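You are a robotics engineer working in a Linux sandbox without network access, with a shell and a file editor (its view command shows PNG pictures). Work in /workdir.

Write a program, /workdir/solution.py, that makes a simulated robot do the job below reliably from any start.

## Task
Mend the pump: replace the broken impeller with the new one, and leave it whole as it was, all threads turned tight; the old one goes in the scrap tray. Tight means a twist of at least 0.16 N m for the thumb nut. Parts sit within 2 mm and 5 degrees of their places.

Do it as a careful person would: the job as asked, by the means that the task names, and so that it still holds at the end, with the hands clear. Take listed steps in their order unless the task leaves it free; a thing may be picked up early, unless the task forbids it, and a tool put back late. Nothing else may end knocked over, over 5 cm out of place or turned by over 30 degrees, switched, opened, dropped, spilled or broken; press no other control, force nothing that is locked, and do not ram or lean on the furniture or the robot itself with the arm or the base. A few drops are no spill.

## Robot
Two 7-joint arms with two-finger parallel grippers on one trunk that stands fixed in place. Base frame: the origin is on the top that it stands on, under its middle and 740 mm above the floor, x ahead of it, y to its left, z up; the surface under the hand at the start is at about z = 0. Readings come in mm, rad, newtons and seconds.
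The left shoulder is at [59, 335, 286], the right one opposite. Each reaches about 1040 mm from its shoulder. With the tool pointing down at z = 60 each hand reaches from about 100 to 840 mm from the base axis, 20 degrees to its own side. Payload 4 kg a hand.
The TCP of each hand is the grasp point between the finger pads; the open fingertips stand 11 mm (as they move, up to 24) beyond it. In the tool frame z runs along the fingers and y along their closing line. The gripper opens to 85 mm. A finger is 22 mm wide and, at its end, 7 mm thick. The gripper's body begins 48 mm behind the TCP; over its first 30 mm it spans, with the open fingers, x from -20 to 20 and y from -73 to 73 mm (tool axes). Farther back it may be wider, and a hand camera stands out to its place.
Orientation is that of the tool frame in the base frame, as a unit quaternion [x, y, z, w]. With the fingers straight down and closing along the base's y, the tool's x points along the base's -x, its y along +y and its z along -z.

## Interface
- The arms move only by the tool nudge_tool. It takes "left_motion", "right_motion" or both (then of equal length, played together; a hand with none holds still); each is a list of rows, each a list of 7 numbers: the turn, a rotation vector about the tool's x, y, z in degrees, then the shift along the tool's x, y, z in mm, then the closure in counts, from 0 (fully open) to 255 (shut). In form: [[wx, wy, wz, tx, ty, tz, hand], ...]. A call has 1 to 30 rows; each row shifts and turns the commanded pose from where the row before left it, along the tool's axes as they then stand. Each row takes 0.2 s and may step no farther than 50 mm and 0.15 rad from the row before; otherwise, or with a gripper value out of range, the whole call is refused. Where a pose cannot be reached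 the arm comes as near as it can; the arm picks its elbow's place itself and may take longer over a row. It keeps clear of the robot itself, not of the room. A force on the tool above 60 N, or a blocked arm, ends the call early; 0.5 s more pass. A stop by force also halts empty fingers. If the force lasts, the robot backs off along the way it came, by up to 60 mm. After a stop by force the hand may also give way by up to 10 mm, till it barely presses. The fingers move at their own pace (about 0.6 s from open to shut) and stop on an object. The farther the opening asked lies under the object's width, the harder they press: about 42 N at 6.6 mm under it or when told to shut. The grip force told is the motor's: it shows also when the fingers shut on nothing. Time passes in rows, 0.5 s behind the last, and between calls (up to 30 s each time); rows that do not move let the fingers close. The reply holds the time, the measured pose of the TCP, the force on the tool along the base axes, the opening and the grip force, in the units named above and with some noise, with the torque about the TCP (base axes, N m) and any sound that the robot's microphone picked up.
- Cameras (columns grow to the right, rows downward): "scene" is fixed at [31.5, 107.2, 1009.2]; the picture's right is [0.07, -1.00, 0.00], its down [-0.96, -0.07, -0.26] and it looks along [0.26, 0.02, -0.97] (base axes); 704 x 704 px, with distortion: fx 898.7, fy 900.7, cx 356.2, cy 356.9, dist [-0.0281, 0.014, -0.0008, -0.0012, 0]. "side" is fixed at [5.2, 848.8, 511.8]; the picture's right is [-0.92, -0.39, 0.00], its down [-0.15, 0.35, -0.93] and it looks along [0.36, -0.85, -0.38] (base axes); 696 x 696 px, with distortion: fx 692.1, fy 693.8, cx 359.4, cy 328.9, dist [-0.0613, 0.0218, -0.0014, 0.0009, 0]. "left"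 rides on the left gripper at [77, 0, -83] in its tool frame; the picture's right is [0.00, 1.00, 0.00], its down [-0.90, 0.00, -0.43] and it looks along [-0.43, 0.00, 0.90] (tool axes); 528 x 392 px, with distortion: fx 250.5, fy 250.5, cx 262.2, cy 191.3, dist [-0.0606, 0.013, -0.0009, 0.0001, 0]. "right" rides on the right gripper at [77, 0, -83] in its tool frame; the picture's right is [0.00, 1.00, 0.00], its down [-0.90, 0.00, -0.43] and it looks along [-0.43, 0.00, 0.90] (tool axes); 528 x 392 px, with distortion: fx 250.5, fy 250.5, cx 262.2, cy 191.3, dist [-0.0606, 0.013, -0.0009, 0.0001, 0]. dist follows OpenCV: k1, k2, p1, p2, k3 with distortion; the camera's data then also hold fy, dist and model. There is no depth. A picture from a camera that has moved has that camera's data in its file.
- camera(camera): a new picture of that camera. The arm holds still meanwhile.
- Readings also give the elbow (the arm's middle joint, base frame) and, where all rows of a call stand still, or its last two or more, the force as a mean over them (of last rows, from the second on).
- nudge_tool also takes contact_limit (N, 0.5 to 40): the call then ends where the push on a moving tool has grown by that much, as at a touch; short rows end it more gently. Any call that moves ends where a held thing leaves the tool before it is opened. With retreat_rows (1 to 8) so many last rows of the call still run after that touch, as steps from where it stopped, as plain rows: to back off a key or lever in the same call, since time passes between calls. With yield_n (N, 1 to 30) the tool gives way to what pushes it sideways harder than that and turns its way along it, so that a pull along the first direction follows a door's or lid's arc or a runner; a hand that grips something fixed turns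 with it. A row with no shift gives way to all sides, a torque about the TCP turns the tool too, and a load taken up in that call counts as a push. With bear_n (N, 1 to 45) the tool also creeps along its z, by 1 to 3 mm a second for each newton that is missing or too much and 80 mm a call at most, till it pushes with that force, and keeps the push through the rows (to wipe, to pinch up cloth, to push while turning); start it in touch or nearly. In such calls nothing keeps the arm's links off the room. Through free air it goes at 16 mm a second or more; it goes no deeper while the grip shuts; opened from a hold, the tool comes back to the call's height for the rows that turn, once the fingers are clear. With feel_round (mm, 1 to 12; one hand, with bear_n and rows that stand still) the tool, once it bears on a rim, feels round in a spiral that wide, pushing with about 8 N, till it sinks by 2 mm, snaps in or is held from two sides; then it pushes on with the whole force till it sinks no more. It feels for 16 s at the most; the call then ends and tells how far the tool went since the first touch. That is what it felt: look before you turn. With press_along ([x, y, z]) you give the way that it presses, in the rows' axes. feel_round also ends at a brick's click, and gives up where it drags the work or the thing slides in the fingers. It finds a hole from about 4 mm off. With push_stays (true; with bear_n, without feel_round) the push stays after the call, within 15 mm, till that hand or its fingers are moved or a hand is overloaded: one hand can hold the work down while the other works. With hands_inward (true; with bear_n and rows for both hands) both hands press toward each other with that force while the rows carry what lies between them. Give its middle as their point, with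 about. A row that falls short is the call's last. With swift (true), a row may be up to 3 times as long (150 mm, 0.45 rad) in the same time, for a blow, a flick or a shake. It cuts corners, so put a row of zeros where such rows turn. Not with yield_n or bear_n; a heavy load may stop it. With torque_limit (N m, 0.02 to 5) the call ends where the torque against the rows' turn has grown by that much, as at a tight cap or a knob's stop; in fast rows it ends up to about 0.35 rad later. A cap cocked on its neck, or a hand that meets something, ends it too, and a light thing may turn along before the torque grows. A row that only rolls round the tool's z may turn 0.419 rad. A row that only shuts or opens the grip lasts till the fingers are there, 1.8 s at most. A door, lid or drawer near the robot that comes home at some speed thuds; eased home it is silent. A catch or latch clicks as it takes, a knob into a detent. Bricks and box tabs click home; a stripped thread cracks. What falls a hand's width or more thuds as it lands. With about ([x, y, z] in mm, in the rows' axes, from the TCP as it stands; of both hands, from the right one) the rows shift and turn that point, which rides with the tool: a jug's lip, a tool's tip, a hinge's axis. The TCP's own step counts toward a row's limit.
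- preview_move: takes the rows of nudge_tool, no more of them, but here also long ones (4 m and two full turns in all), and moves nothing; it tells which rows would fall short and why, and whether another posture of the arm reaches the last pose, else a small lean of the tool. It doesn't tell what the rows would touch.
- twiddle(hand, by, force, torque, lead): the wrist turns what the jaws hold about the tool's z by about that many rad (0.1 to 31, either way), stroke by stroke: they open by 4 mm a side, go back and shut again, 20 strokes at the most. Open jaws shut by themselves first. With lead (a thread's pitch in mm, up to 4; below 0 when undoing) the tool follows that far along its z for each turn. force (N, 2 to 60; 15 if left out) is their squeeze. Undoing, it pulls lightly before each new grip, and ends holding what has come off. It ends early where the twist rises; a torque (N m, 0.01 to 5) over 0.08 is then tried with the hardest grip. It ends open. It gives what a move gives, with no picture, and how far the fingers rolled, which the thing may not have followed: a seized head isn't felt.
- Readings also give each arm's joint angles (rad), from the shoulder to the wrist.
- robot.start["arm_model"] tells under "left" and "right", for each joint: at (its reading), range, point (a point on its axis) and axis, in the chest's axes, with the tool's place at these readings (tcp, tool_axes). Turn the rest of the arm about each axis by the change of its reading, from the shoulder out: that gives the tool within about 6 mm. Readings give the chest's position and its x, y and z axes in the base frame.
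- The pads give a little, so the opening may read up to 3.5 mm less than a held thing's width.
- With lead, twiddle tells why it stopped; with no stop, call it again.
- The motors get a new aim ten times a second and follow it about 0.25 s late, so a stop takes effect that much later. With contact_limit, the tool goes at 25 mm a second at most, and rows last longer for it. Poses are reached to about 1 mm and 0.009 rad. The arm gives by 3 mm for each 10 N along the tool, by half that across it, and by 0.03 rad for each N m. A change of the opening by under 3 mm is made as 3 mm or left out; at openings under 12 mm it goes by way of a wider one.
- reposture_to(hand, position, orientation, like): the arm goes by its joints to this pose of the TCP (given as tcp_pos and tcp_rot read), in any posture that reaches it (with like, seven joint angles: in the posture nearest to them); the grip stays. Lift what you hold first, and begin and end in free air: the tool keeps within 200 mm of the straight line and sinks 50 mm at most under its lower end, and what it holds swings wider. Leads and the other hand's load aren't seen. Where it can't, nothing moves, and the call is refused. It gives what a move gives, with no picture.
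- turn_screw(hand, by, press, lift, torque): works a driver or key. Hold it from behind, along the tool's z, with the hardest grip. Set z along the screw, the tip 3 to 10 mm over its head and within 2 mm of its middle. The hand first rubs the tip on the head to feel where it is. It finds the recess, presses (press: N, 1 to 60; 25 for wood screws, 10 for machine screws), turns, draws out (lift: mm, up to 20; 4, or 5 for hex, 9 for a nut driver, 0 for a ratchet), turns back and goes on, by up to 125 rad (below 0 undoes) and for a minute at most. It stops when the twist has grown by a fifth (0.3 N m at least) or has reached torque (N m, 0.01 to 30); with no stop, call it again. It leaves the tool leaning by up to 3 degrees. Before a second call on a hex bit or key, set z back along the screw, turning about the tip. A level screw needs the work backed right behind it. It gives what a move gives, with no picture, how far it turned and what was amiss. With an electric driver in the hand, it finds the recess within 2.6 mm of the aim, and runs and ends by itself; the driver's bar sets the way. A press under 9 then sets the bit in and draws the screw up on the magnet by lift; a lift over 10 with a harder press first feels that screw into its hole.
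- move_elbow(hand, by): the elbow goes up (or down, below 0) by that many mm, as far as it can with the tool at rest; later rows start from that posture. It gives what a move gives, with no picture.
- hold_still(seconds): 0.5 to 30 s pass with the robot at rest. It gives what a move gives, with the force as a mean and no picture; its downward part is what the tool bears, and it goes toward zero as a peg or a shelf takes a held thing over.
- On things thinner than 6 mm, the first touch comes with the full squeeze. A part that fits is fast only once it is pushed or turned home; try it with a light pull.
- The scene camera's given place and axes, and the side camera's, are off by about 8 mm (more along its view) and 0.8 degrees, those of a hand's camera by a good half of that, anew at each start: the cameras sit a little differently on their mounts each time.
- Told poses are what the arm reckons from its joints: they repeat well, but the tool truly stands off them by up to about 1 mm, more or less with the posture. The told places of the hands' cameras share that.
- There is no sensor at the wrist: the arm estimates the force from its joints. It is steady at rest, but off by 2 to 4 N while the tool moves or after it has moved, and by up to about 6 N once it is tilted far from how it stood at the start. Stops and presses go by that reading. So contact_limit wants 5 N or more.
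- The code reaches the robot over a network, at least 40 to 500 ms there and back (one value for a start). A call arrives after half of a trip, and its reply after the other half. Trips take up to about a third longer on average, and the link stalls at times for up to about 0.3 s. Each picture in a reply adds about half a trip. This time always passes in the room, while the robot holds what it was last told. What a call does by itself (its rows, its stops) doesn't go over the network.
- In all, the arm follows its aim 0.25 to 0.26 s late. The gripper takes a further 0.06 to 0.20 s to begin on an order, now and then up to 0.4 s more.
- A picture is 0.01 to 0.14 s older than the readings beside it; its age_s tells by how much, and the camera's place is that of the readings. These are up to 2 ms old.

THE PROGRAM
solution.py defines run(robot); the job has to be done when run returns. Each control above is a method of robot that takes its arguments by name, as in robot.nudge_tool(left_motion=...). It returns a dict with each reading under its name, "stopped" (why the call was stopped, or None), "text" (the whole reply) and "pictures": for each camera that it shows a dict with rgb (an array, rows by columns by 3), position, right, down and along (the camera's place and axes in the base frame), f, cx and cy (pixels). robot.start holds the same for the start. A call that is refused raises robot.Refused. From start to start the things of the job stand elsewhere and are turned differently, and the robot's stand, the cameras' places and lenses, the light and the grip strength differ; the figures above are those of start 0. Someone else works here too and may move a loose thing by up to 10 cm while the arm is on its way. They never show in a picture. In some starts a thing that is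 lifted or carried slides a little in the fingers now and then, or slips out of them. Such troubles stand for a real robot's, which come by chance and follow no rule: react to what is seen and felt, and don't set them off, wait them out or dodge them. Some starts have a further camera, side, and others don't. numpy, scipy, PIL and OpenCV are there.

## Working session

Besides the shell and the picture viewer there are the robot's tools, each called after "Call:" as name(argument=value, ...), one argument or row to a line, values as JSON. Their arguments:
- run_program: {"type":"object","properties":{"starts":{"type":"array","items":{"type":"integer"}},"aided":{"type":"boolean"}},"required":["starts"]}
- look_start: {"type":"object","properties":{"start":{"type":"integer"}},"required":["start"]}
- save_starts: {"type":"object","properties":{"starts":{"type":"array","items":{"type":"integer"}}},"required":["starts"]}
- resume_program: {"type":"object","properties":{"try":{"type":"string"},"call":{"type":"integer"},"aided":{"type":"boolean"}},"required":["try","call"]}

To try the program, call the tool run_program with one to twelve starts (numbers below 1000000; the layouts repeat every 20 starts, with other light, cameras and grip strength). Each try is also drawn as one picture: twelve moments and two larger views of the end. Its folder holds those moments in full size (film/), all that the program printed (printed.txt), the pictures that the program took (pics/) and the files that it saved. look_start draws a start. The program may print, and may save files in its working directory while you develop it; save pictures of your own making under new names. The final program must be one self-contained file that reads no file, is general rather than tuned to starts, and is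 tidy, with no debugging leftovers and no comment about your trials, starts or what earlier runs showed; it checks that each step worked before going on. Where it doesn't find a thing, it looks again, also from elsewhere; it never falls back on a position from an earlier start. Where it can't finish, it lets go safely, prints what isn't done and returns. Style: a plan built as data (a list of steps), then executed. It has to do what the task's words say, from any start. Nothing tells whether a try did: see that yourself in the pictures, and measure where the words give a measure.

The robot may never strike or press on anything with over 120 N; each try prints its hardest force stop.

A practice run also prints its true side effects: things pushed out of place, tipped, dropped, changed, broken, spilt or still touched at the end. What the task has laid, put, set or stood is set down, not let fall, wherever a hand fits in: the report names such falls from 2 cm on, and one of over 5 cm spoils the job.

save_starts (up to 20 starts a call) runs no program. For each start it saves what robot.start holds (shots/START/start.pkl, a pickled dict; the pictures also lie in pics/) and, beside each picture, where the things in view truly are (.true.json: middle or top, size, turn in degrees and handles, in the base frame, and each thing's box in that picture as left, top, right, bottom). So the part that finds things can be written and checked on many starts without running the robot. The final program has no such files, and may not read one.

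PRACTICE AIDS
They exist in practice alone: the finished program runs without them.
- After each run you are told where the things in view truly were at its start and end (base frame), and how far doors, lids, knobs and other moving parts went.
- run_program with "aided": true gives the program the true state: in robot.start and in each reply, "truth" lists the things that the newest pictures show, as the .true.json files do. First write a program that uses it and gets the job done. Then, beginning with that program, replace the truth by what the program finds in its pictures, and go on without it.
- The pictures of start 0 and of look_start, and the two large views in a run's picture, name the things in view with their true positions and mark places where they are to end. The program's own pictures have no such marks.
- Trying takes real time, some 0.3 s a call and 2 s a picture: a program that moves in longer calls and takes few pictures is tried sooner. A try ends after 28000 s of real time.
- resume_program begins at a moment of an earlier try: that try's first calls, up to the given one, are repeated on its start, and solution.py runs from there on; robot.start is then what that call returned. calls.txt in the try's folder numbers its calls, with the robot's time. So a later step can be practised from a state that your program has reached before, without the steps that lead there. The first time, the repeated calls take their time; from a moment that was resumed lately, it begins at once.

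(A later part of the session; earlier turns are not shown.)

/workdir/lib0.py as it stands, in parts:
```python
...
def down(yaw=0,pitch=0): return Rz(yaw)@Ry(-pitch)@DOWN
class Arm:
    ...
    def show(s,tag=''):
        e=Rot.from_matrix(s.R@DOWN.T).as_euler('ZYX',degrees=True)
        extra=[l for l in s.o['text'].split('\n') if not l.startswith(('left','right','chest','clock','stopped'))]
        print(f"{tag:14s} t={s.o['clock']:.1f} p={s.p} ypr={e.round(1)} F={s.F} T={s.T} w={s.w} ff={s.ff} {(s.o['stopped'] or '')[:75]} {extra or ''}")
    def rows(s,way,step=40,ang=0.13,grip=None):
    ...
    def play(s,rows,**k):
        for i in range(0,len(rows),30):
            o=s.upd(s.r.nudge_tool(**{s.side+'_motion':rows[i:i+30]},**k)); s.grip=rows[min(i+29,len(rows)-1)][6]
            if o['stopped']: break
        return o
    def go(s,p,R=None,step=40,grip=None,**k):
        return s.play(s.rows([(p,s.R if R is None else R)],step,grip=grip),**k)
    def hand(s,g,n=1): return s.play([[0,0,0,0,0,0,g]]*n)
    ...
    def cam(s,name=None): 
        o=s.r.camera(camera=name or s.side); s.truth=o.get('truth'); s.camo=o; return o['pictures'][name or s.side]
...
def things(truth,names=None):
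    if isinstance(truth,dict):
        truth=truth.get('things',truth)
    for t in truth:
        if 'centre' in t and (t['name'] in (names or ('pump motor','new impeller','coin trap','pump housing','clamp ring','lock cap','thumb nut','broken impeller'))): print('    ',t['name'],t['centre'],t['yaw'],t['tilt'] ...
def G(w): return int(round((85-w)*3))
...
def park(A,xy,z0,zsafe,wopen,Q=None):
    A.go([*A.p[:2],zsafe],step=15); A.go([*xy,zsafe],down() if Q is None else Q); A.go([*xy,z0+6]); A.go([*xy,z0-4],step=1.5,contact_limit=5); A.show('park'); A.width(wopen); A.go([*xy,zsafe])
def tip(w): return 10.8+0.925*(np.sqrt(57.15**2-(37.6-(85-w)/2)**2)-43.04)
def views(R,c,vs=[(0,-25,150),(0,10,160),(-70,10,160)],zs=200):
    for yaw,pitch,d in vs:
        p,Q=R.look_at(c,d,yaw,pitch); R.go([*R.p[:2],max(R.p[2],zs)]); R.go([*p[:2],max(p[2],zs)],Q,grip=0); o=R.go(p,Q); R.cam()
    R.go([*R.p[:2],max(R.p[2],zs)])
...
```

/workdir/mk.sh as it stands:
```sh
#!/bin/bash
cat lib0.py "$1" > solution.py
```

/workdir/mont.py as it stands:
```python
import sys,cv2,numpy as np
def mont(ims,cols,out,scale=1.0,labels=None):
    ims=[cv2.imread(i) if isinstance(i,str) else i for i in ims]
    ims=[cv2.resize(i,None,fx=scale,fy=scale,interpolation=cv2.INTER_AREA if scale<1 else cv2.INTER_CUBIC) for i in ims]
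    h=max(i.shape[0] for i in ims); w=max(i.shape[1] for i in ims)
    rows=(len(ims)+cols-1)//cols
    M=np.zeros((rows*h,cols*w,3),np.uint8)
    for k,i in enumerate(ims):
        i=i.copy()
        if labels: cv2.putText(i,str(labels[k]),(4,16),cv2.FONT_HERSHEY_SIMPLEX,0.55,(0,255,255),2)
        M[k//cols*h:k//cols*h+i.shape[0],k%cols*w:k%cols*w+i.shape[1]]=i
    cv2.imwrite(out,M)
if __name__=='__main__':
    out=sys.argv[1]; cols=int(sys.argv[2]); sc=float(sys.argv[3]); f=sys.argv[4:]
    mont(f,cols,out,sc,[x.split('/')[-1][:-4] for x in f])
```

View /workdir/v/a.png

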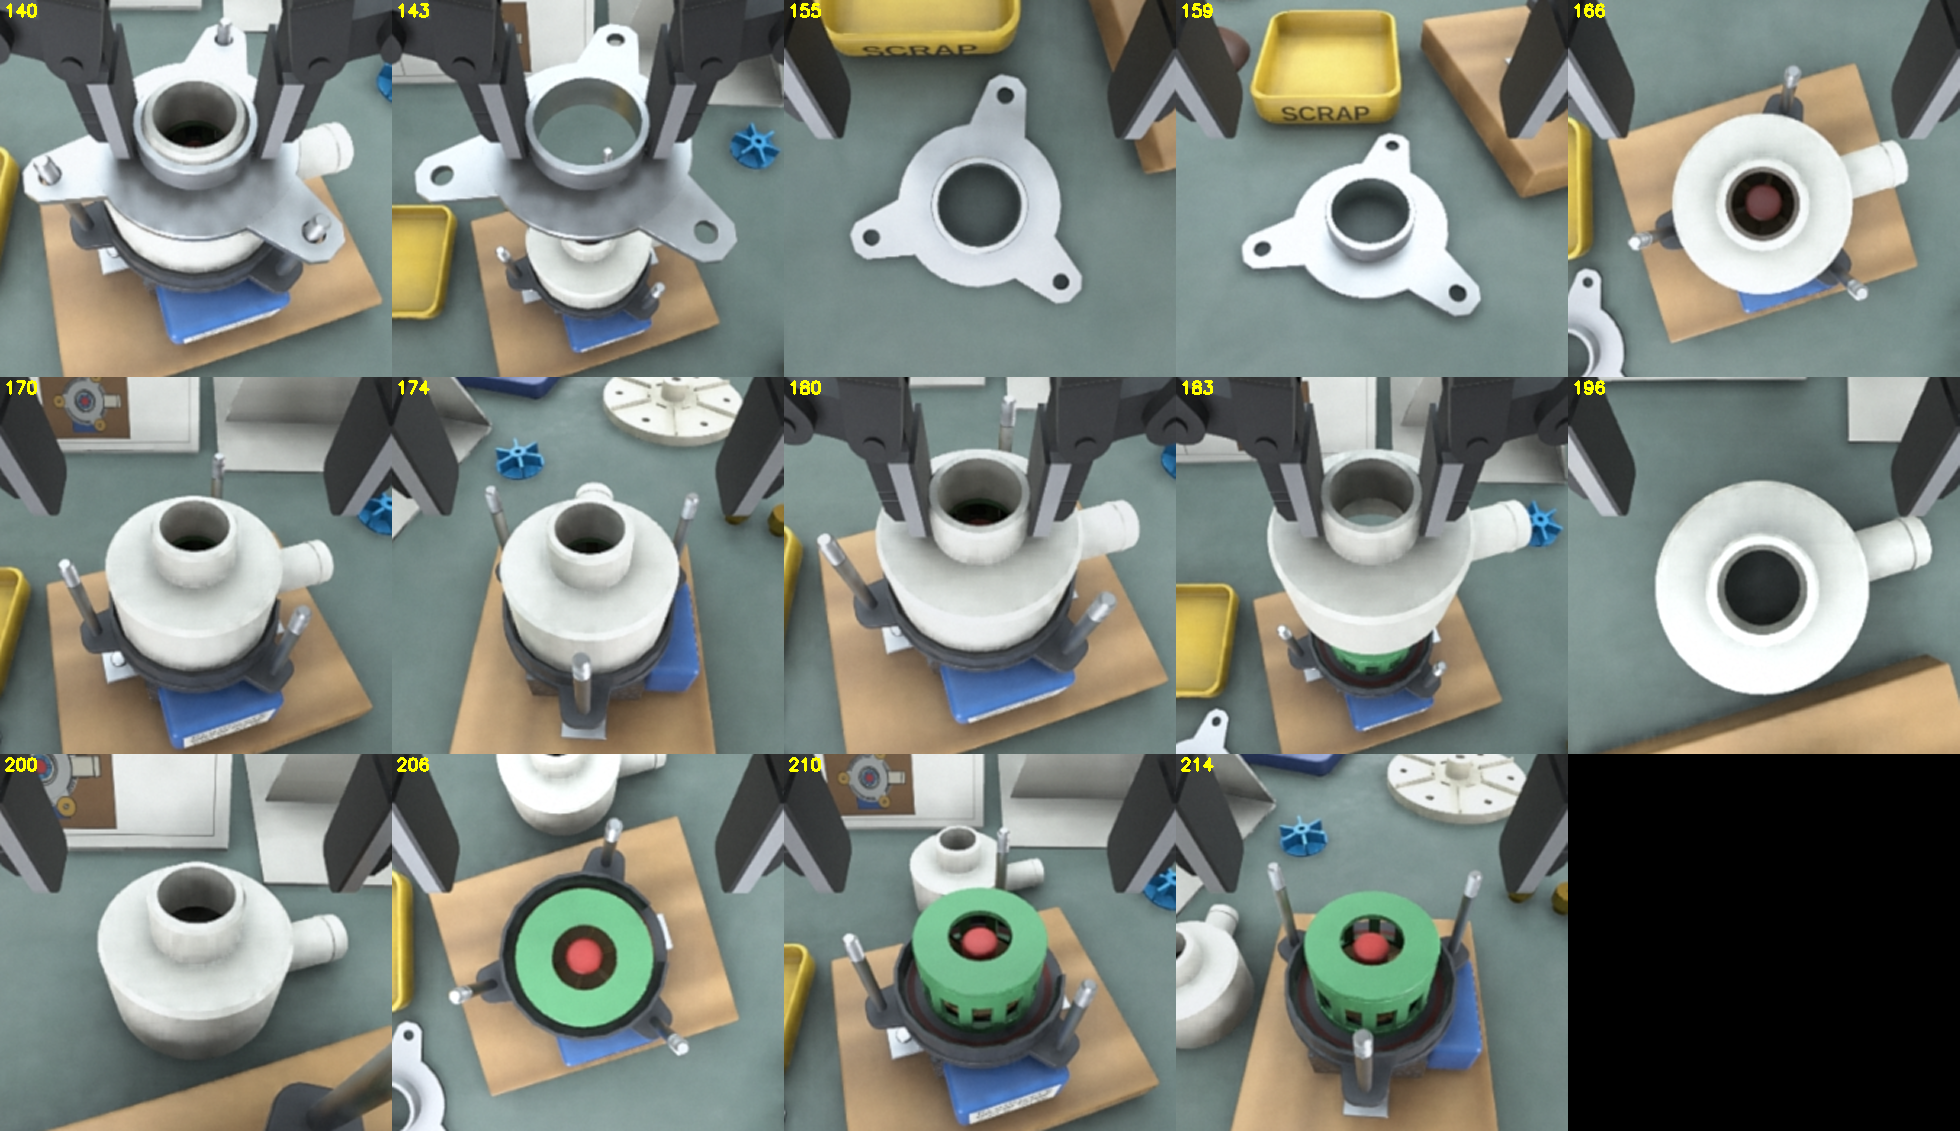

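View /workdir/v/b.png

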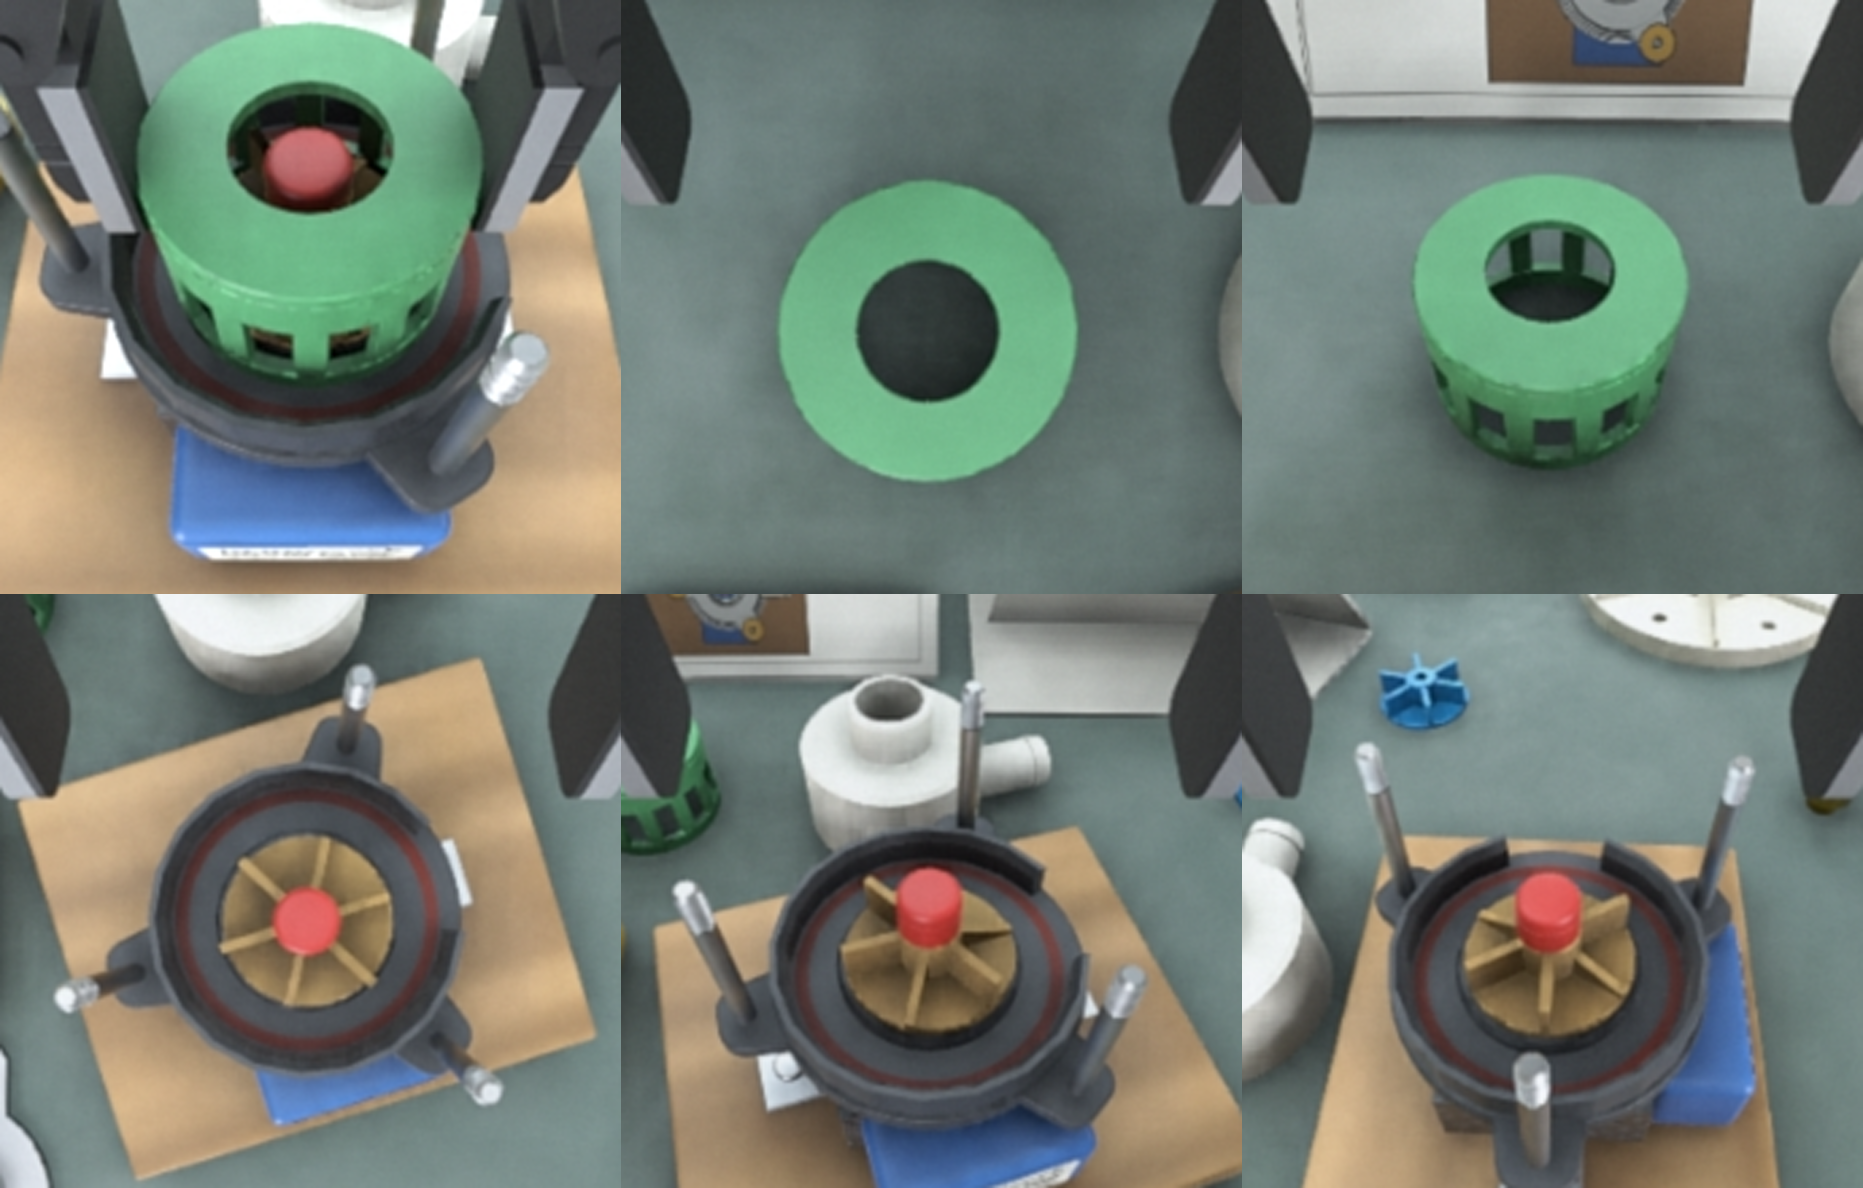

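```bash
cd /workdir; tail -2 runs/007_start0/calls.txt; cat > e6.py <<'E'
def run(robot):
    L=Arm(robot,'left'); R=Arm(robot,'right')
    c=np.array([275.7,34]); yaw=17
    z=90+tip(16)
    R.go([*c,200],down(yaw),grip=G(28)); R.go([*c,z+15]); R.go([*c,z],step=3,contact_limit=8); R.show('cap'); R.hand(255); R.show('grip'); R.cam()
    for i in range(8):
        R.play([[0,0,0,0,0,-0.5,255]]*2+[[0,0,0,0,0,0,255]]*2); R.show('pull')
    R.cam(); things(R.truth,['pump motor','lock cap'])
    R.go([*c,z+25],step=2); R.show('lift'); R.go([*c,200],step=10); R.cam()
    park(R,(330,-120),z-87,200,28,down(yaw))
    views(R,(330,-120,10),[(0,0,150)],zs=120)
    R.go([*R.p[:2],200])
    views(R,(*c,85),[(0,-25,150),(0,10,150)])
    yaw=-43; z=74+tip(46)
    R.go([*c,200],down(yaw),grip=G(56)); R.go([*c,z+15]); R.go([*c,z],step=3,contact_limit=8); R.show('imp'); R.hand(255); R.show('grip'); R.cam()
    R.go([*c,z+25],step=2); R.show('lift'); R.go([*c,200],step=10); R.cam()
    park(R,(285,196),z-71+4,200,54,down(0)); R.cam()
    views(R,(*c,85),[(0,-25,145),(0,10,145),(-60,10,145),(60,10,145)])
    things(R.truth)
    views(R,(408,-134,10),[(0,-25,135),(0,5,135)],zs=150)
E
./mk.sh e6.py
```

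```text
223 683.8 s camera
224 684.8 s nudge_tool
```

Call:
resume_program(
  try="007_start0",
  call=224,
  aided=true,
)

```text
start 0: the program ran to its end; ended at 793 s after 79 calls; force stops 0; side effects: none; picture: runs/008_start0/film.png
truly, at the start (base frame, mm): pump motor middle [275.0, 33.0, 61.0], turned -75.0 degrees; new impeller middle [408.0, -134.0, 8.0], turned -175.0 degrees; coin trap middle [275.0, 33.0, 86.0], turned -75.0 degrees; pump housing middle [279.0, 17.0, 97.0], turned -75.0 degrees; clamp ring middle [272.0, 44.0, 116.0], turned -75.0 degrees; lock cap middle [275.0, 33.0, 94.0], turned -75.0 degrees; thumb nut middle [324.0, 20.0, 123.0], turned -75.0 degrees; thumb nut middle [262.0, 83.0, 123.0], turned -75.0 degrees; thumb nut middle [239.0, -3.0, 123.0], turned -75.0 degrees; broken impeller middle [275.0, 33.0, 79.0], turned -75.0 degrees; scrap tray top [285.0, 196.0, 4.0], turned -89.0 degrees; pump leaflet middle [589.0, 240.0, 133.0], turned -90.0 degrees; crown middle [415.0, 290.0, 9.0], turned -90.0 degrees; small tier middle [310.0, 295.0, 12.0], turned -90.0 degrees; scrap tray middle [285.0, 196.0, 11.0], turned -89.0 degrees; large tier middle [400.0, 410.0, 13.0], turned -90.0 degrees
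truly, at the end (base frame, mm): pump motor middle [276.0, 34.0, 61.0], turned -73.0 degrees; new impeller middle [408.0, -134.0, 8.0], turned -175.0 degrees; coin trap middle [400.0, 160.0, 20.0], turned -73.0 degrees; pump housing middle [403.0, 34.0, 31.0], turned -74.0 degrees; clamp ring middle [167.0, 181.0, 8.0], turned -73.0 degrees; lock cap middle [330.0, -120.0, 7.0], turned -73.0 degrees; thumb nut middle [161.0, -129.0, 11.0], turned -20.0 degrees; thumb nut middle [121.0, -127.0, 11.0], turned -13.0 degrees; thumb nut middle [200.0, -130.0, 11.0], turned -75.0 degrees; broken impeller middle [285.0, 197.0, 12.0], turned -30.0 degrees; scrap tray top [285.0, 196.0, 4.0], turned -89.0 degrees; wheel stand middle [531.0, -310.0, 50.0], turned 0.0 degrees; wheel disc middle [290.0, -295.0, 16.0], turned 14.0 degrees; prize wheel leaflet middle [705.0, -79.0, 133.0], turned -3.0 degrees; pump leaflet middle [589.0, 240.0, 133.0], turned -90.0 degrees; pointer post middle [450.0, -430.0, 30.0], turned 0.0 degrees
7.1  0.1 -0.2] F=[ 0.6 -0.6 -0.3] T=[ 0.12 -0.25  0.06] w=16.0 ff=41.7  ['heard: pop']
pull           t=697.9 p=[276.2  34.8 117. ] ypr=[17.1  0.1 -0.2] F=[ 0.6 -0.5 -0.6] T=[ 0.12 -0.28  0.05] w=16.0 ff=41.9  
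pull           t=699.4 p=[276.1  34.6 117.8] ypr=[17.1  0.1 -0.2] F=[ 0.8 -0.7 -0.4] T=[ 0.19 -0.24  0.05] w=16.0 ff=41.6  
pull           t=700.9 p=[276.2  34.8 118.8] ypr=[17.1  0.1 -0.2] F=[ 0.9 -0.6 -0.3] T=[ 0.2  -0.16  0.06] w=16.0 ff=42.3  
pull           t=702.3 p=[276.1  34.6 119.7] ypr=[17.1  0.1 -0.2] F=[ 0.4 -1.  -0.3] T=[ 0.21 -0.18  0.06] w=16.0 ff=41.7  
pull           t=703.8 p=[276.1  34.8 120.8] ypr=[17.1  0.1 -0.2] F=[ 0.4 -0.9 -0.2] T=[ 0.23 -0.15  0.09] w=16.0 ff=41.9  
pull           t=705.3 p=[276.2  34.6 121.7] ypr=[17.1  0.1 -0.2] F=[ 0.6 -0.8 -0.6] T=[ 0.2  -0.11  0.02] w=16.0 ff=41.6  
     pump motor [276.0, 34.0, 61.0] -73.0 0 [0.0, 121.0]
     lock cap [276.0, 34.0, 102.0] -73.0 0 [95.0, 108.0]
lift           t=708.1 p=[275.6  33.1 139. ] ypr=[17.1  0.1 -0.1] F=[ 0.3  0.  -1.1] T=[ 0.04 -0.15 -0.05] w=16.0 ff=41.6  
park           t=718.4 p=[ 330.1 -119.7   26.5] ypr=[17.  -0.2 -0. ] F=[ 0.2 -0.5 -0.5] T=[ 0.2  -0.11  0.2 ] w=16.0 ff=41.4 stopped in row 8 (right hand): the force on the tool changed by as much as  
imp            t=743.6 p=[275.8  34.7  99.3] ypr=[-43.    0.2  -0.2] F=[-0.4 -0.5  0.3] T=[ 0.11 -0.16  0.22] w=56.6 ff=0.6 stopped in row 6 (right hand): the force on the tool changed by as much as  
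grip           t=745.2 p=[275.8  34.   99.6] ypr=[-43.1   0.2  -0.1] F=[-0.4 -0.7 -0.2] T=[ 0.17 -0.18  0.18] w=46.0 ff=41.7  
lift           t=748.3 p=[275.9  34.1 120.3] ypr=[-43.1   0.2  -0.1] F=[-0.2  0.1 -0.8] T=[-0.02 -0.16  0.05] w=46.0 ff=41.8  
park           t=757.2 p=[285.4 197.   32.6] ypr=[-0.1 -0.1 -0.1] F=[ 0.6 -0.2  1.5] T=[ 0.05 -0.15  0.19] w=46.0 ff=41.5 stopped in row 5 (right hand): the force on the tool changed by as much as  
     pump motor [276.0, 34.0, 61.0] -73.0 0 [0.0, 121.0]
     new impeller [408.0, -134.0, 8.0] -175.0 0 [0.0, 16.0]
     coin trap [400.0, 160.0, 20.0] -73.0 0 [0.0, 39.0]
     pump housing [403.0, 34.0, 31.0] -74.0 0 [0.0, 61.0]
     clamp ring [167.0, 181.0, 8.0] -73.0 0 [0.0, 15.0]
     lock cap [330.0, -120.0, 7.0] -73.0 0 [0.0, 13.0]
     thumb nut [161.0, -129.0, 11.0] -20.0 0 [0.0, 21.0]
     thumb nut [121.0, -127.0, 11.0] -13.0 0 [0.0, 21.0]
     thumb nut [200.0, -130.0, 11.0] -75.0 0 [0.0, 21.0]
     broken impeller [285.0, 197.0, 12.0] -30.0 0 [4.0, 20.0]
```

```bash
cd /workdir; head -5 runs/008_start0/printed.txt | cut -c1-200; python3 - <<'E'
import glob,cv2
from mont import *
f=sorted(glob.glob('runs/008_start0/pics/*right.png'))
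print(len(f))
mont([cv2.rotate(cv2.imread(x),cv2.ROTATE_180)[60:320,130:400] for x in f[:9]],5,'v/a.png',1.45,[x[-13:-10] for x in f])
mont([cv2.rotate(cv2.imread(x),cv2.ROTATE_180)[130:270,190:340] for x in f[9:]],3,'v/b.png',4)
E
```

```text
cap            t=690.6 p=[276.1  34.6 113.8] ypr=[17.1  0.1 -0.2] F=[ 0.5 -1.1 -0.2] T=[ 0.29 -0.15  0.23] w=28.5 ff=0.0  
grip           t=691.7 p=[276.3  34.3 113.9] ypr=[17.1  0.1 -0.2] F=[ 1.  -2.1  0.2] T=[ 0.24 -0.15  0.18] w=16.0 ff=41.6  
pull           t=694.2 p=[276.3  34.2 113.9] ypr=[17.1  0.1 -0.1] F=[ 0.8 -0.5 -2.9] T=[ 0.27 -0.15  0.17] w=16.0 ff=41.6  
pull           t=696.4 p=[276.2  34.7 116. ] ypr=[17.1  0.1 -0.2] F=[ 0.6 -0.6 -0.3] T=[ 0.12 -0.25  0.06] w=16.0 ff=41.7  ['heard: pop']
pull           t=697.9 p=[276.2  34.8 117. ] ypr=[17.1  0.1 -0.2] F=[ 0.6 -0.5 -0.6] T=[ 0.12 -0.28  0.05] w=16.0 ff=41.9  
15
```

View /workdir/v/a.png

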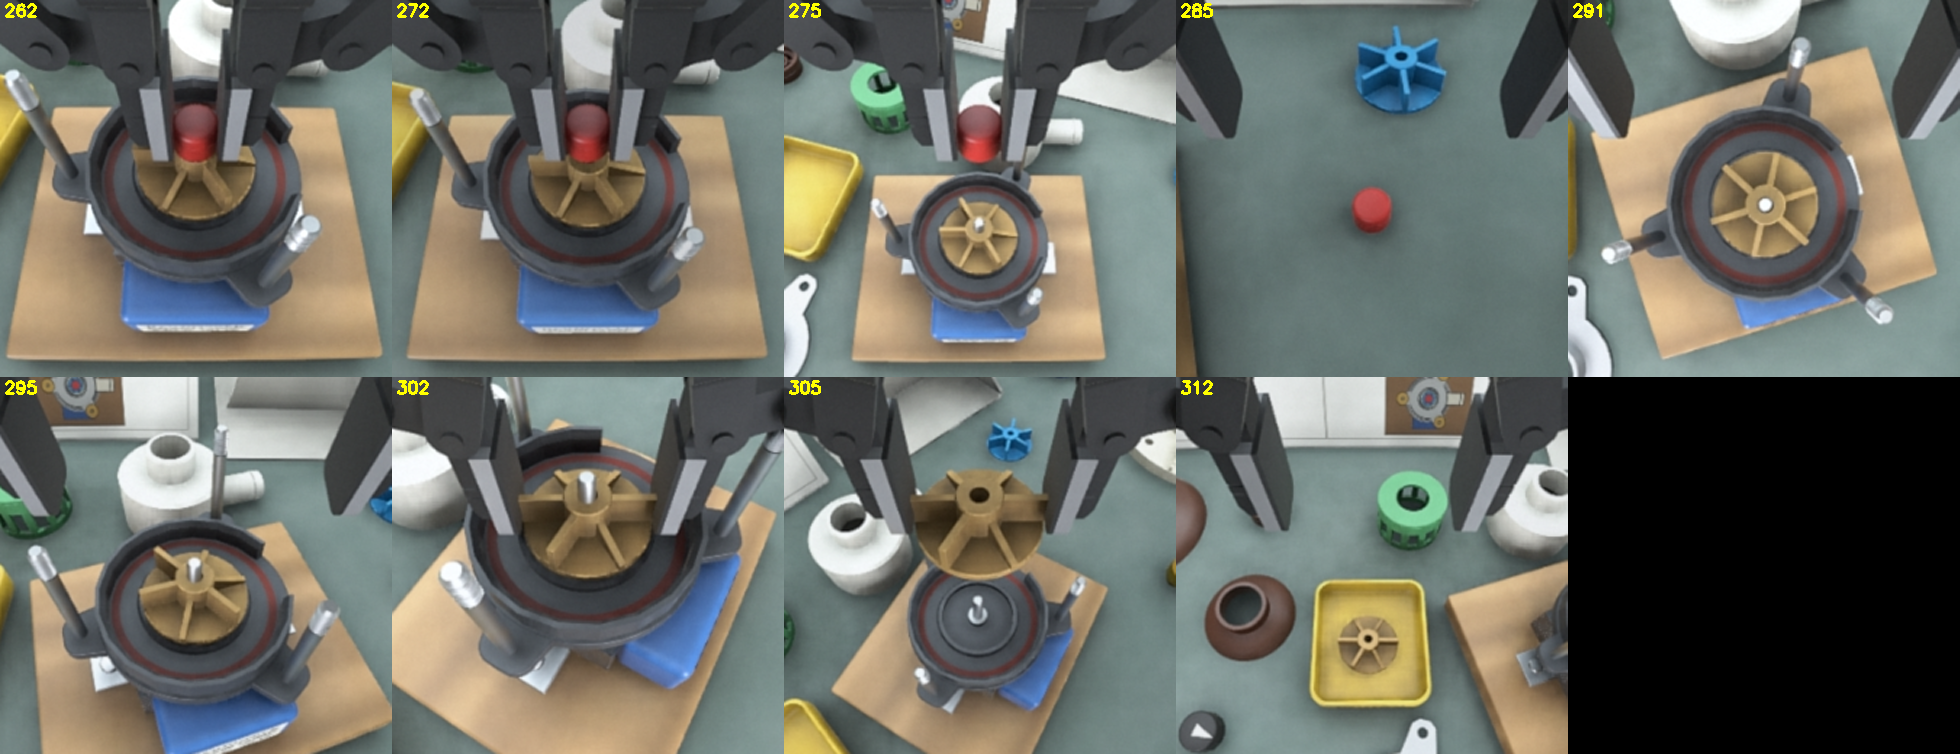

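View /workdir/v/b.png

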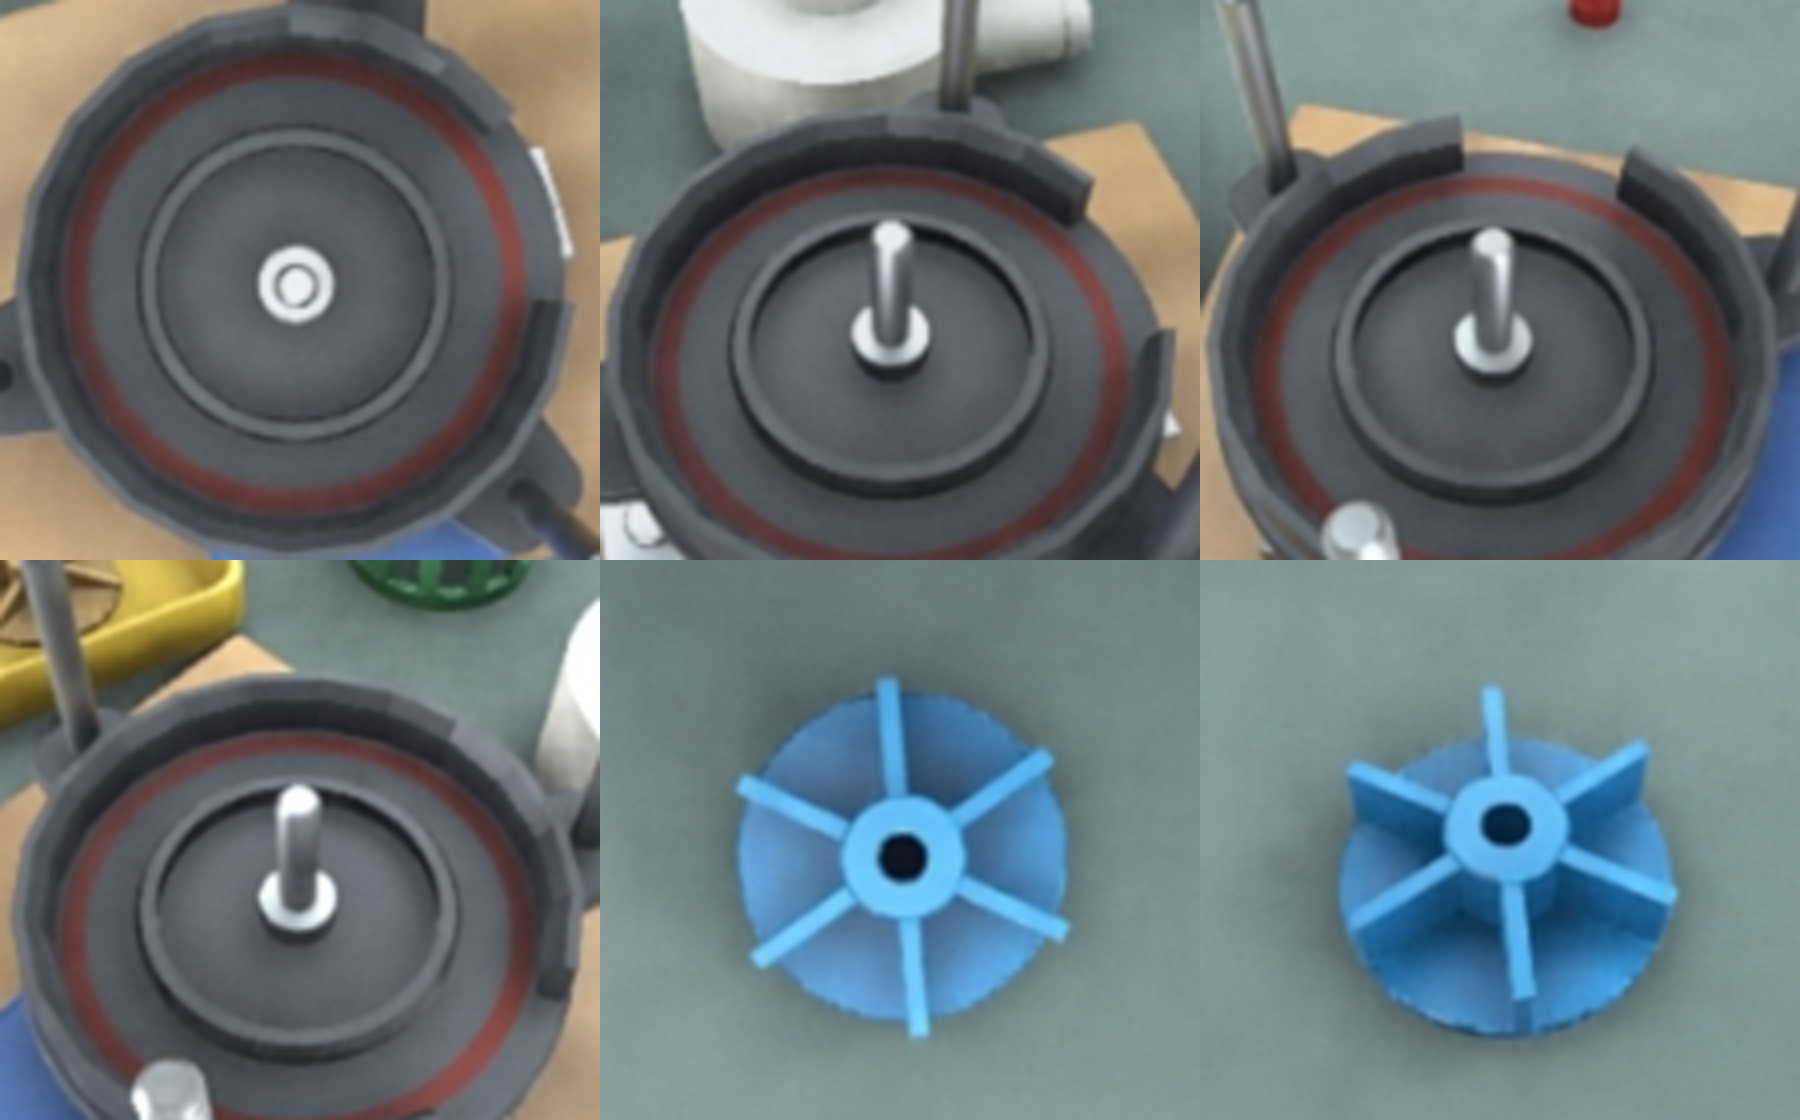

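```bash
cd /workdir; cat > e7.py <<'E'
def run(robot):
    L=Arm(robot,'left'); R=Arm(robot,'right')
    cp,cR=R.p.copy(),down()
    def play(rows,tag,**k):
        nonlocal cp,cR
        for r in rows:
            cp=cp+cR@np.array(r[3:6]); cR=cR@Rot.from_rotvec(r[:3],degrees=True).as_matrix()
        R.play(rows,**k)
        print(f"{tag:8s} t={R.o['clock']:.1f} cmd={cp} err={R.p-cp} rot={Rot.from_matrix(R.R@cR.T).as_rotvec(degrees=True)} q={R.q}")
    def go(p,Q,tag='go',step=40,**k):
        sp,sR=R.p,R.R; R.p,R.R=cp.copy(),cR.copy(); rows=R.rows([(p,Q)],step); R.p,R.R=sp,sR
        play(rows,tag,**k)
    go([200,-130,200],down()); go([300,-100,200],down(40)); go([250,-130,150],down(-60))
    for i in range(3): go(cp+[0.25,0,0],cR,'x+')
    for i in range(3): go(cp-[0.25,0,0],cR,'x-')
    for i in range(3): go(cp+[0,0.25,0],cR,'y+')
    for i in range(3): go(cp-[0,0.25,0],cR,'y-')
    for i in range(3): go(cp-[0,0,4],cR,'z-',step=1)
    a=22.5
    for i in range(3):
        play([[0,0,0,0,0,0,200]]+[[0,0,-a,0,0,-a/360,200]]*8+[[0,0,0,0,0,0,G(33)]]+[[0,0,a,0,0,0,G(33)]]*8,'stroke')
    for i in range(4): play([[0,0,-a,0,0,0,G(33)]]*2,'roll')
    go([200,-130,200],down()); 
    for p,y in (([120,-130,36],0),([120,-130,36],60),([120,-130,36],-60),([120,-130,36],120),([120,0,147],0),([120,0,147],90),([120,0,147],-90),([285,250,36],0),([130,130,36],0),([130,130,36],-90),([130,130,36],90),([150,-200,36],0),([116,-210,24],0),([116,-210,24],-60),([116,-210,24],60),([116,-210,24],180)):
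        t=robot.preview_move(right_motion=R.rows([([*p[:2],200],down(y)),(p,down(y))],step=400,ang=4)); print(p,y,t['text'][:300], [k for k in t if k not in('text','stopped')])
    go([200,-130,200],down(110)); R.cam(); go([150,-130,300],down(120,15)); R.cam(); go([150,-130,400],down(120,35)); R.cam()
E
./mk.sh e7.py
```

```text
(no output)
```

Call:
run_program(
  starts=[20],
  aided=true,
)

```text
start 20: the program ran to its end; ended at 55 s after 48 calls; force stops 0; side effects: none; picture: runs/009_start20/film.png
truly, at the start (base frame, mm): pump motor middle [275.0, 33.0, 61.0], turned -75.0 degrees; new impeller middle [408.0, -134.0, 8.0], turned -175.0 degrees; pump housing middle [279.0, 17.0, 97.0], turned -75.0 degrees; clamp ring middle [272.0, 44.0, 116.0], turned -75.0 degrees; lock cap middle [275.0, 33.0, 94.0], turned -75.0 degrees; thumb nut middle [324.0, 20.0, 123.0], turned -75.0 degrees; thumb nut middle [262.0, 83.0, 123.0], turned -75.0 degrees; thumb nut middle [239.0, -3.0, 123.0], turned -75.0 degrees; broken impeller middle [275.0, 33.0, 79.0], turned -75.0 degrees; scrap tray top [285.0, 196.0, 4.0], turned -89.0 degrees; pump leaflet middle [589.0, 240.0, 133.0], turned -90.0 degrees; large tier middle [400.0, 410.0, 13.0], turned -90.0 degrees; crown middle [415.0, 290.0, 9.0], turned -90.0 degrees; small tier middle [310.0, 295.0, 12.0], turned -90.0 degrees; medium tier middle [253.0, 420.0, 13.0], turned -90.0 degrees; fountain base middle [338.0, 590.0, 40.0], turned -90.0 degrees
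truly, at the end (base frame, mm): pump motor middle [275.0, 33.0, 61.0], turned -75.0 degrees; new impeller middle [408.0, -134.0, 8.0], turned -175.0 degrees; coin trap middle [275.0, 33.0, 86.0], turned -75.0 degrees; pump housing middle [279.0, 17.0, 97.0], turned -75.0 degrees; clamp ring middle [272.0, 44.0, 116.0], turned -75.0 degrees; lock cap middle [275.0, 33.0, 94.0], turned -75.0 degrees; thumb nut middle [324.0, 20.0, 123.0], turned -75.0 degrees; thumb nut middle [262.0, 83.0, 123.0], turned -75.0 degrees; thumb nut middle [239.0, -3.0, 123.0], turned -75.0 degrees; broken impeller middle [275.0, 33.0, 79.0], turned -75.0 degrees; scrap tray top [285.0, 196.0, 4.0], turned -89.0 degrees; pump leaflet middle [589.0, 240.0, 133.0], turned -90.0 degrees; large tier middle [400.0, 410.0, 13.0], turned -90.0 degrees; crown middle [415.0, 290.0, 9.0], turned -90.0 degrees; small tier middle [310.0, 295.0, 12.0], turned -90.0 degrees; medium tier middle [253.0, 420.0, 13.0], turned -90.0 degrees
h', 'pictures']
[120, 0, 147] 90 every row is in reach ['every row is in reach', 'truth', 'pictures']
[120, 0, 147] -90 every row is in reach ['every row is in reach', 'truth', 'pictures']
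[285, 250, 36] 0 every row is in reach ['every row is in reach', 'truth', 'pictures']
[130, 130, 36] 0 every row is in reach ['every row is in reach', 'truth', 'pictures']
[130, 130, 36] -90 every row is in reach ['every row is in reach', 'truth', 'pictures']
[130, 130, 36] 90 every row is in reach ['every row is in reach', 'truth', 'pictures']
[150, -200, 36] 0 right hand would fall short: row 2 (row 2: joint 4 at its end (1 is at the shoulder); short by 113.0 mm and 0.0 rad; no clear posture reaches the last pose from here; it does with the tool turned by [-0.262, 0.0, 0.0] rad about the base axes) ['right hand would fall short', 'truth', 'pictures']
[116, -210, 24] 0 right hand would fall short: row 2 (row 2: joint 4 at its end (1 is at the shoulder); short by 148.0 mm and 0.0 rad; no clear posture reaches the last pose from here; it does with the tool turned by [-0.524, 0.0, 0.0] rad about the base axes) ['right hand would fall short', 'truth', 'pictures']
[116, -210, 24] -60 right hand would fall short: row 2 (row 2: joint 4 at its end (1 is at the shoulder); short by 148.0 mm and 0.0 rad; no clear posture reaches the last pose from here; it does with the tool turned by [-0.262, 0.454, 0.0] rad about the base axes) ['right hand would fall short', 'truth', 'pictures']
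[116, -210, 24] 60 right hand would fall short: row 1, 2 (row 1: the arm would meet the robot's body; short by 21.0 mm and 0.209 rad; no clear posture reaches the last pose from here; it does with the tool turned by [-0.506, -0.14, 0.0] rad about the base axes) ['right hand would fall short', 'truth', 'pictures']
[116, -210, 24] 180 right hand would fall short: row 1, 2 (row 1: the arm would meet the robot's body; short by 5.0 mm and 0.122 rad; no clear posture reaches the last pose from here; it does with the tool turned by [-0.367, -0.367, 0.0] rad about the base axes) ['right hand would fall short', 'truth', 'pictures']
go       t=52.3 cmd=[ 200. -130.  200.] err=[0.1 0.1 1.2] rot=[0.13 0.19 0.2 ] q=[ 0.09  1.2  -2.17  2.23  0.9   1.76  2.57]
go       t=53.5 cmd=[ 150. -130.  300.] err=[-0.6  0.2  1.7] rot=[ 0.06 -0.31  0.06] q=[ 0.02  1.12 -2.54  2.13  0.72  1.76  2.67]
go       t=55.0 cmd=[ 150. -130.  400.] err=[-0.1  0.1  1.5] rot=[ 0.08  0.07 -0.17] q=[-0.1   1.19 -2.83  1.98  0.71  1.76  2.73]
```

```bash
cd /workdir; head -40 runs/009*/printed.txt | cut -c1-150
```

```text
go       t=2.1 cmd=[ 200. -130.  200.] err=[-0.4  0.3 -0.3] rot=[ 0.   -0.11  0.  ] q=[ 0.56  0.01 -0.4   2.24  0.01  0.89  2.18]
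go       t=3.9 cmd=[ 300. -100.  200.] err=[0.4 0.3 0.1] rot=[ 0.18  0.19 -0.12] q=[ 0.42  0.22 -0.4   2.01  0.1   0.93  2.97]
go       t=7.3 cmd=[ 250. -130.  150.] err=[-0.3  0.6 -0.6] rot=[-0.26  0.02 -0.  ] q=[ 0.68  0.18 -0.15  2.26  0.05  0.7   1.23]
x+       t=8.1 cmd=[ 250.25 -130.    150.  ] err=[-0.45  0.7  -0.4 ] rot=[-0.26  0.02  0.16] q=[ 0.68  0.18 -0.15  2.26  0.05  0.7   1.23]
x+       t=8.9 cmd=[ 250.5 -130.   150. ] err=[-0.7  0.6 -0.5] rot=[-0.26  0.02  0.16] q=[ 0.68  0.18 -0.15  2.26  0.05  0.7   1.23]
x+       t=9.7 cmd=[ 250.75 -130.    150.  ] err=[ 0.05  0.8  -0.5 ] rot=[-0.26  0.02  0.16] q=[ 0.68  0.19 -0.15  2.26  0.05  0.7   1.23]
x-       t=10.4 cmd=[ 250.5 -130.   150. ] err=[ 0.3  0.8 -0.5] rot=[-0.26  0.02  0.16] q=[ 0.68  0.19 -0.15  2.26  0.05  0.7   1.23]
x-       t=11.2 cmd=[ 250.25 -130.    150.  ] err=[-0.65  0.7  -0.7 ] rot=[-0.26  0.02  0.16] q=[ 0.68  0.18 -0.15  2.26  0.05  0.7   1.23]
x-       t=12.0 cmd=[ 250. -130.  150.] err=[-0.3  0.6 -0.7] rot=[-0.26  0.02  0.1 ] q=[ 0.68  0.18 -0.15  2.26  0.05  0.7   1.23]
y+       t=12.8 cmd=[ 250.   -129.75  150.  ] err=[-0.3   0.35 -0.8 ] rot=[-0.26  0.02  0.1 ] q=[ 0.68  0.18 -0.15  2.26  0.05  0.7   1.23]
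y+       t=13.5 cmd=[ 250.  -129.5  150. ] err=[-0.3  0.1 -0.7] rot=[-0.26  0.02  0.1 ] q=[ 0.68  0.18 -0.15  2.26  0.05  0.7   1.23]
y+       t=14.4 cmd=[ 250.   -129.25  150.  ] err=[-0.3  -0.15 -0.7 ] rot=[-0.26  0.02  0.1 ] q=[ 0.68  0.18 -0.15  2.26  0.05  0.7   1.23]
y-       t=15.2 cmd=[ 250.  -129.5  150. ] err=[-0.3  0.1 -0.7] rot=[-0.26  0.02  0.1 ] q=[ 0.68  0.18 -0.15  2.26  0.05  0.7   1.23]
y-       t=15.9 cmd=[ 250.   -129.75  150.  ] err=[-0.3   0.35 -0.7 ] rot=[-0.26  0.02  0.1 ] q=[ 0.68  0.18 -0.15  2.26  0.05  0.7   1.23]
y-       t=16.7 cmd=[ 250. -130.  150.] err=[-0.3  0.6 -0.8] rot=[-0.26  0.02  0.1 ] q=[ 0.68  0.18 -0.15  2.26  0.05  0.7   1.23]
z-       t=18.1 cmd=[ 250. -130.  146.] err=[ 0.3  0.2 -0.3] rot=[-0.26  0.02  0.1 ] q=[ 0.68  0.19 -0.15  2.27  0.05  0.69  1.23]
z-       t=19.5 cmd=[ 250. -130.  142.] err=[-0.2  0.1 -0.9] rot=[-0.26  0.02  0.1 ] q=[ 0.68  0.2  -0.15  2.27  0.05  0.67  1.23]
z-       t=20.8 cmd=[ 250. -130.  138.] err=[-0.1  0.2 -0.2] rot=[-0.26  0.02  0.1 ] q=[ 0.68  0.21 -0.15  2.28  0.06  0.65  1.22]
stroke   t=27.0 cmd=[ 250.  -130.   138.5] err=[-0.   0.2  0.5] rot=[ 0.1  -0.06 -0.1 ] q=[ 0.8   0.2  -0.01  2.29  0.    0.65  1.28]
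stroke   t=32.9 cmd=[ 250. -130.  139.] err=[-0.3 -0.   0.9] rot=[ 0.02  0.26 -0.26] q=[ 0.79  0.2  -0.02  2.28  0.    0.66  1.28]
stroke   t=38.8 cmd=[ 250.  -130.   139.5] err=[-0.4  0.4  0.9] rot=[ 0.04 -0.16 -0.26] q=[ 0.79  0.2  -0.02  2.29  0.01  0.65  1.27]
roll     t=40.1 cmd=[ 250.  -130.   139.5] err=[0.3 0.1 0.6] rot=[ 0.08 -0.24  0.07] q=[ 0.3   0.25 -0.6   2.27  0.23  0.67  1.81]
roll     t=41.3 cmd=[ 250.  -130.   139.5] err=[-0.  -0.2  1.2] rot=[0.22 0.06 0.16] q=[-0.11  0.46 -1.19  2.26  0.6   0.8   2.18]
roll     t=42.5 cmd=[ 250.  -130.   139.5] err=[-0.   0.1  0.3] rot=[0.04 0.32 0.05] q=[-0.18  0.89 -1.64  2.25  0.97  1.21  2.46]
roll     t=43.6 cmd=[ 250.  -130.   139.5] err=[-0.4  1.   0.8] rot=[ 0.    0.   -0.16] q=[-0.01  1.34 -2.02  2.26  1.1   1.75  2.88]
go       t=47.6 cmd=[ 200. -130.  200.] err=[-0.   0.3  1.2] rot=[-0.11 -0.23  0.  ] q=[-0.22  0.71 -1.83  2.22  0.73  1.25  1.17]
[120, -130, 36] 0 right hand would fall short: row 2 (row 2: joint 4 at its end (1 is at the shoulder); short by 42.0 mm and 0.0 rad; no clear posture
[120, -130, 36] 60 right hand would fall short: row 2 (row 2: joint 4 at its end (1 is at the shoulder); short by 42.0 mm and 0.0 rad; no clear postur
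[120, -130, 36] -60 right hand would fall short: row 2 (row 2: joint 4 at its end (1 is at the shoulder); short by 42.0 mm and 0.0 rad; no clear postu
[120, -130, 36] 120 right hand would fall short: row 2 (row 2: joint 4 at its end (1 is at the shoulder); short by 42.0 mm and 0.0 rad; no clear postu
[120, 0, 147] 0 every row is in reach ['every row is in reach', 'truth', 'pictures']
[120, 0, 147] 90 every row is in reach ['every row is in reach', 'truth', 'pictures']
[120, 0, 147] -90 every row is in reach ['every row is in reach', 'truth', 'pictures']
[285, 250, 36] 0 every row is in reach ['every row is in reach', 'truth', 'pictures']
[130, 130, 36] 0 every row is in reach ['every row is in reach', 'truth', 'pictures']
[130, 130, 36] -90 every row is in reach ['every row is in reach', 'truth', 'pictures']
[130, 130, 36] 90 every row is in reach ['every row is in reach', 'truth', 'pictures']
[150, -200, 36] 0 right hand would fall short: row 2 (row 2: joint 4 at its end (1 is at the shoulder); short by 113.0 mm and 0.0 rad; no clear postur
[116, -210, 24] 0 right hand would fall short: row 2 (row 2: joint 4 at its end (1 is at the shoulder); short by 148.0 mm and 0.0 rad; no clear postur
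[116, -210, 24] -60 right hand would fall short: row 2 (row 2: joint 4 at its end (1 is at the shoulder); short by 148.0 mm and 0.0 rad; no clear post
```

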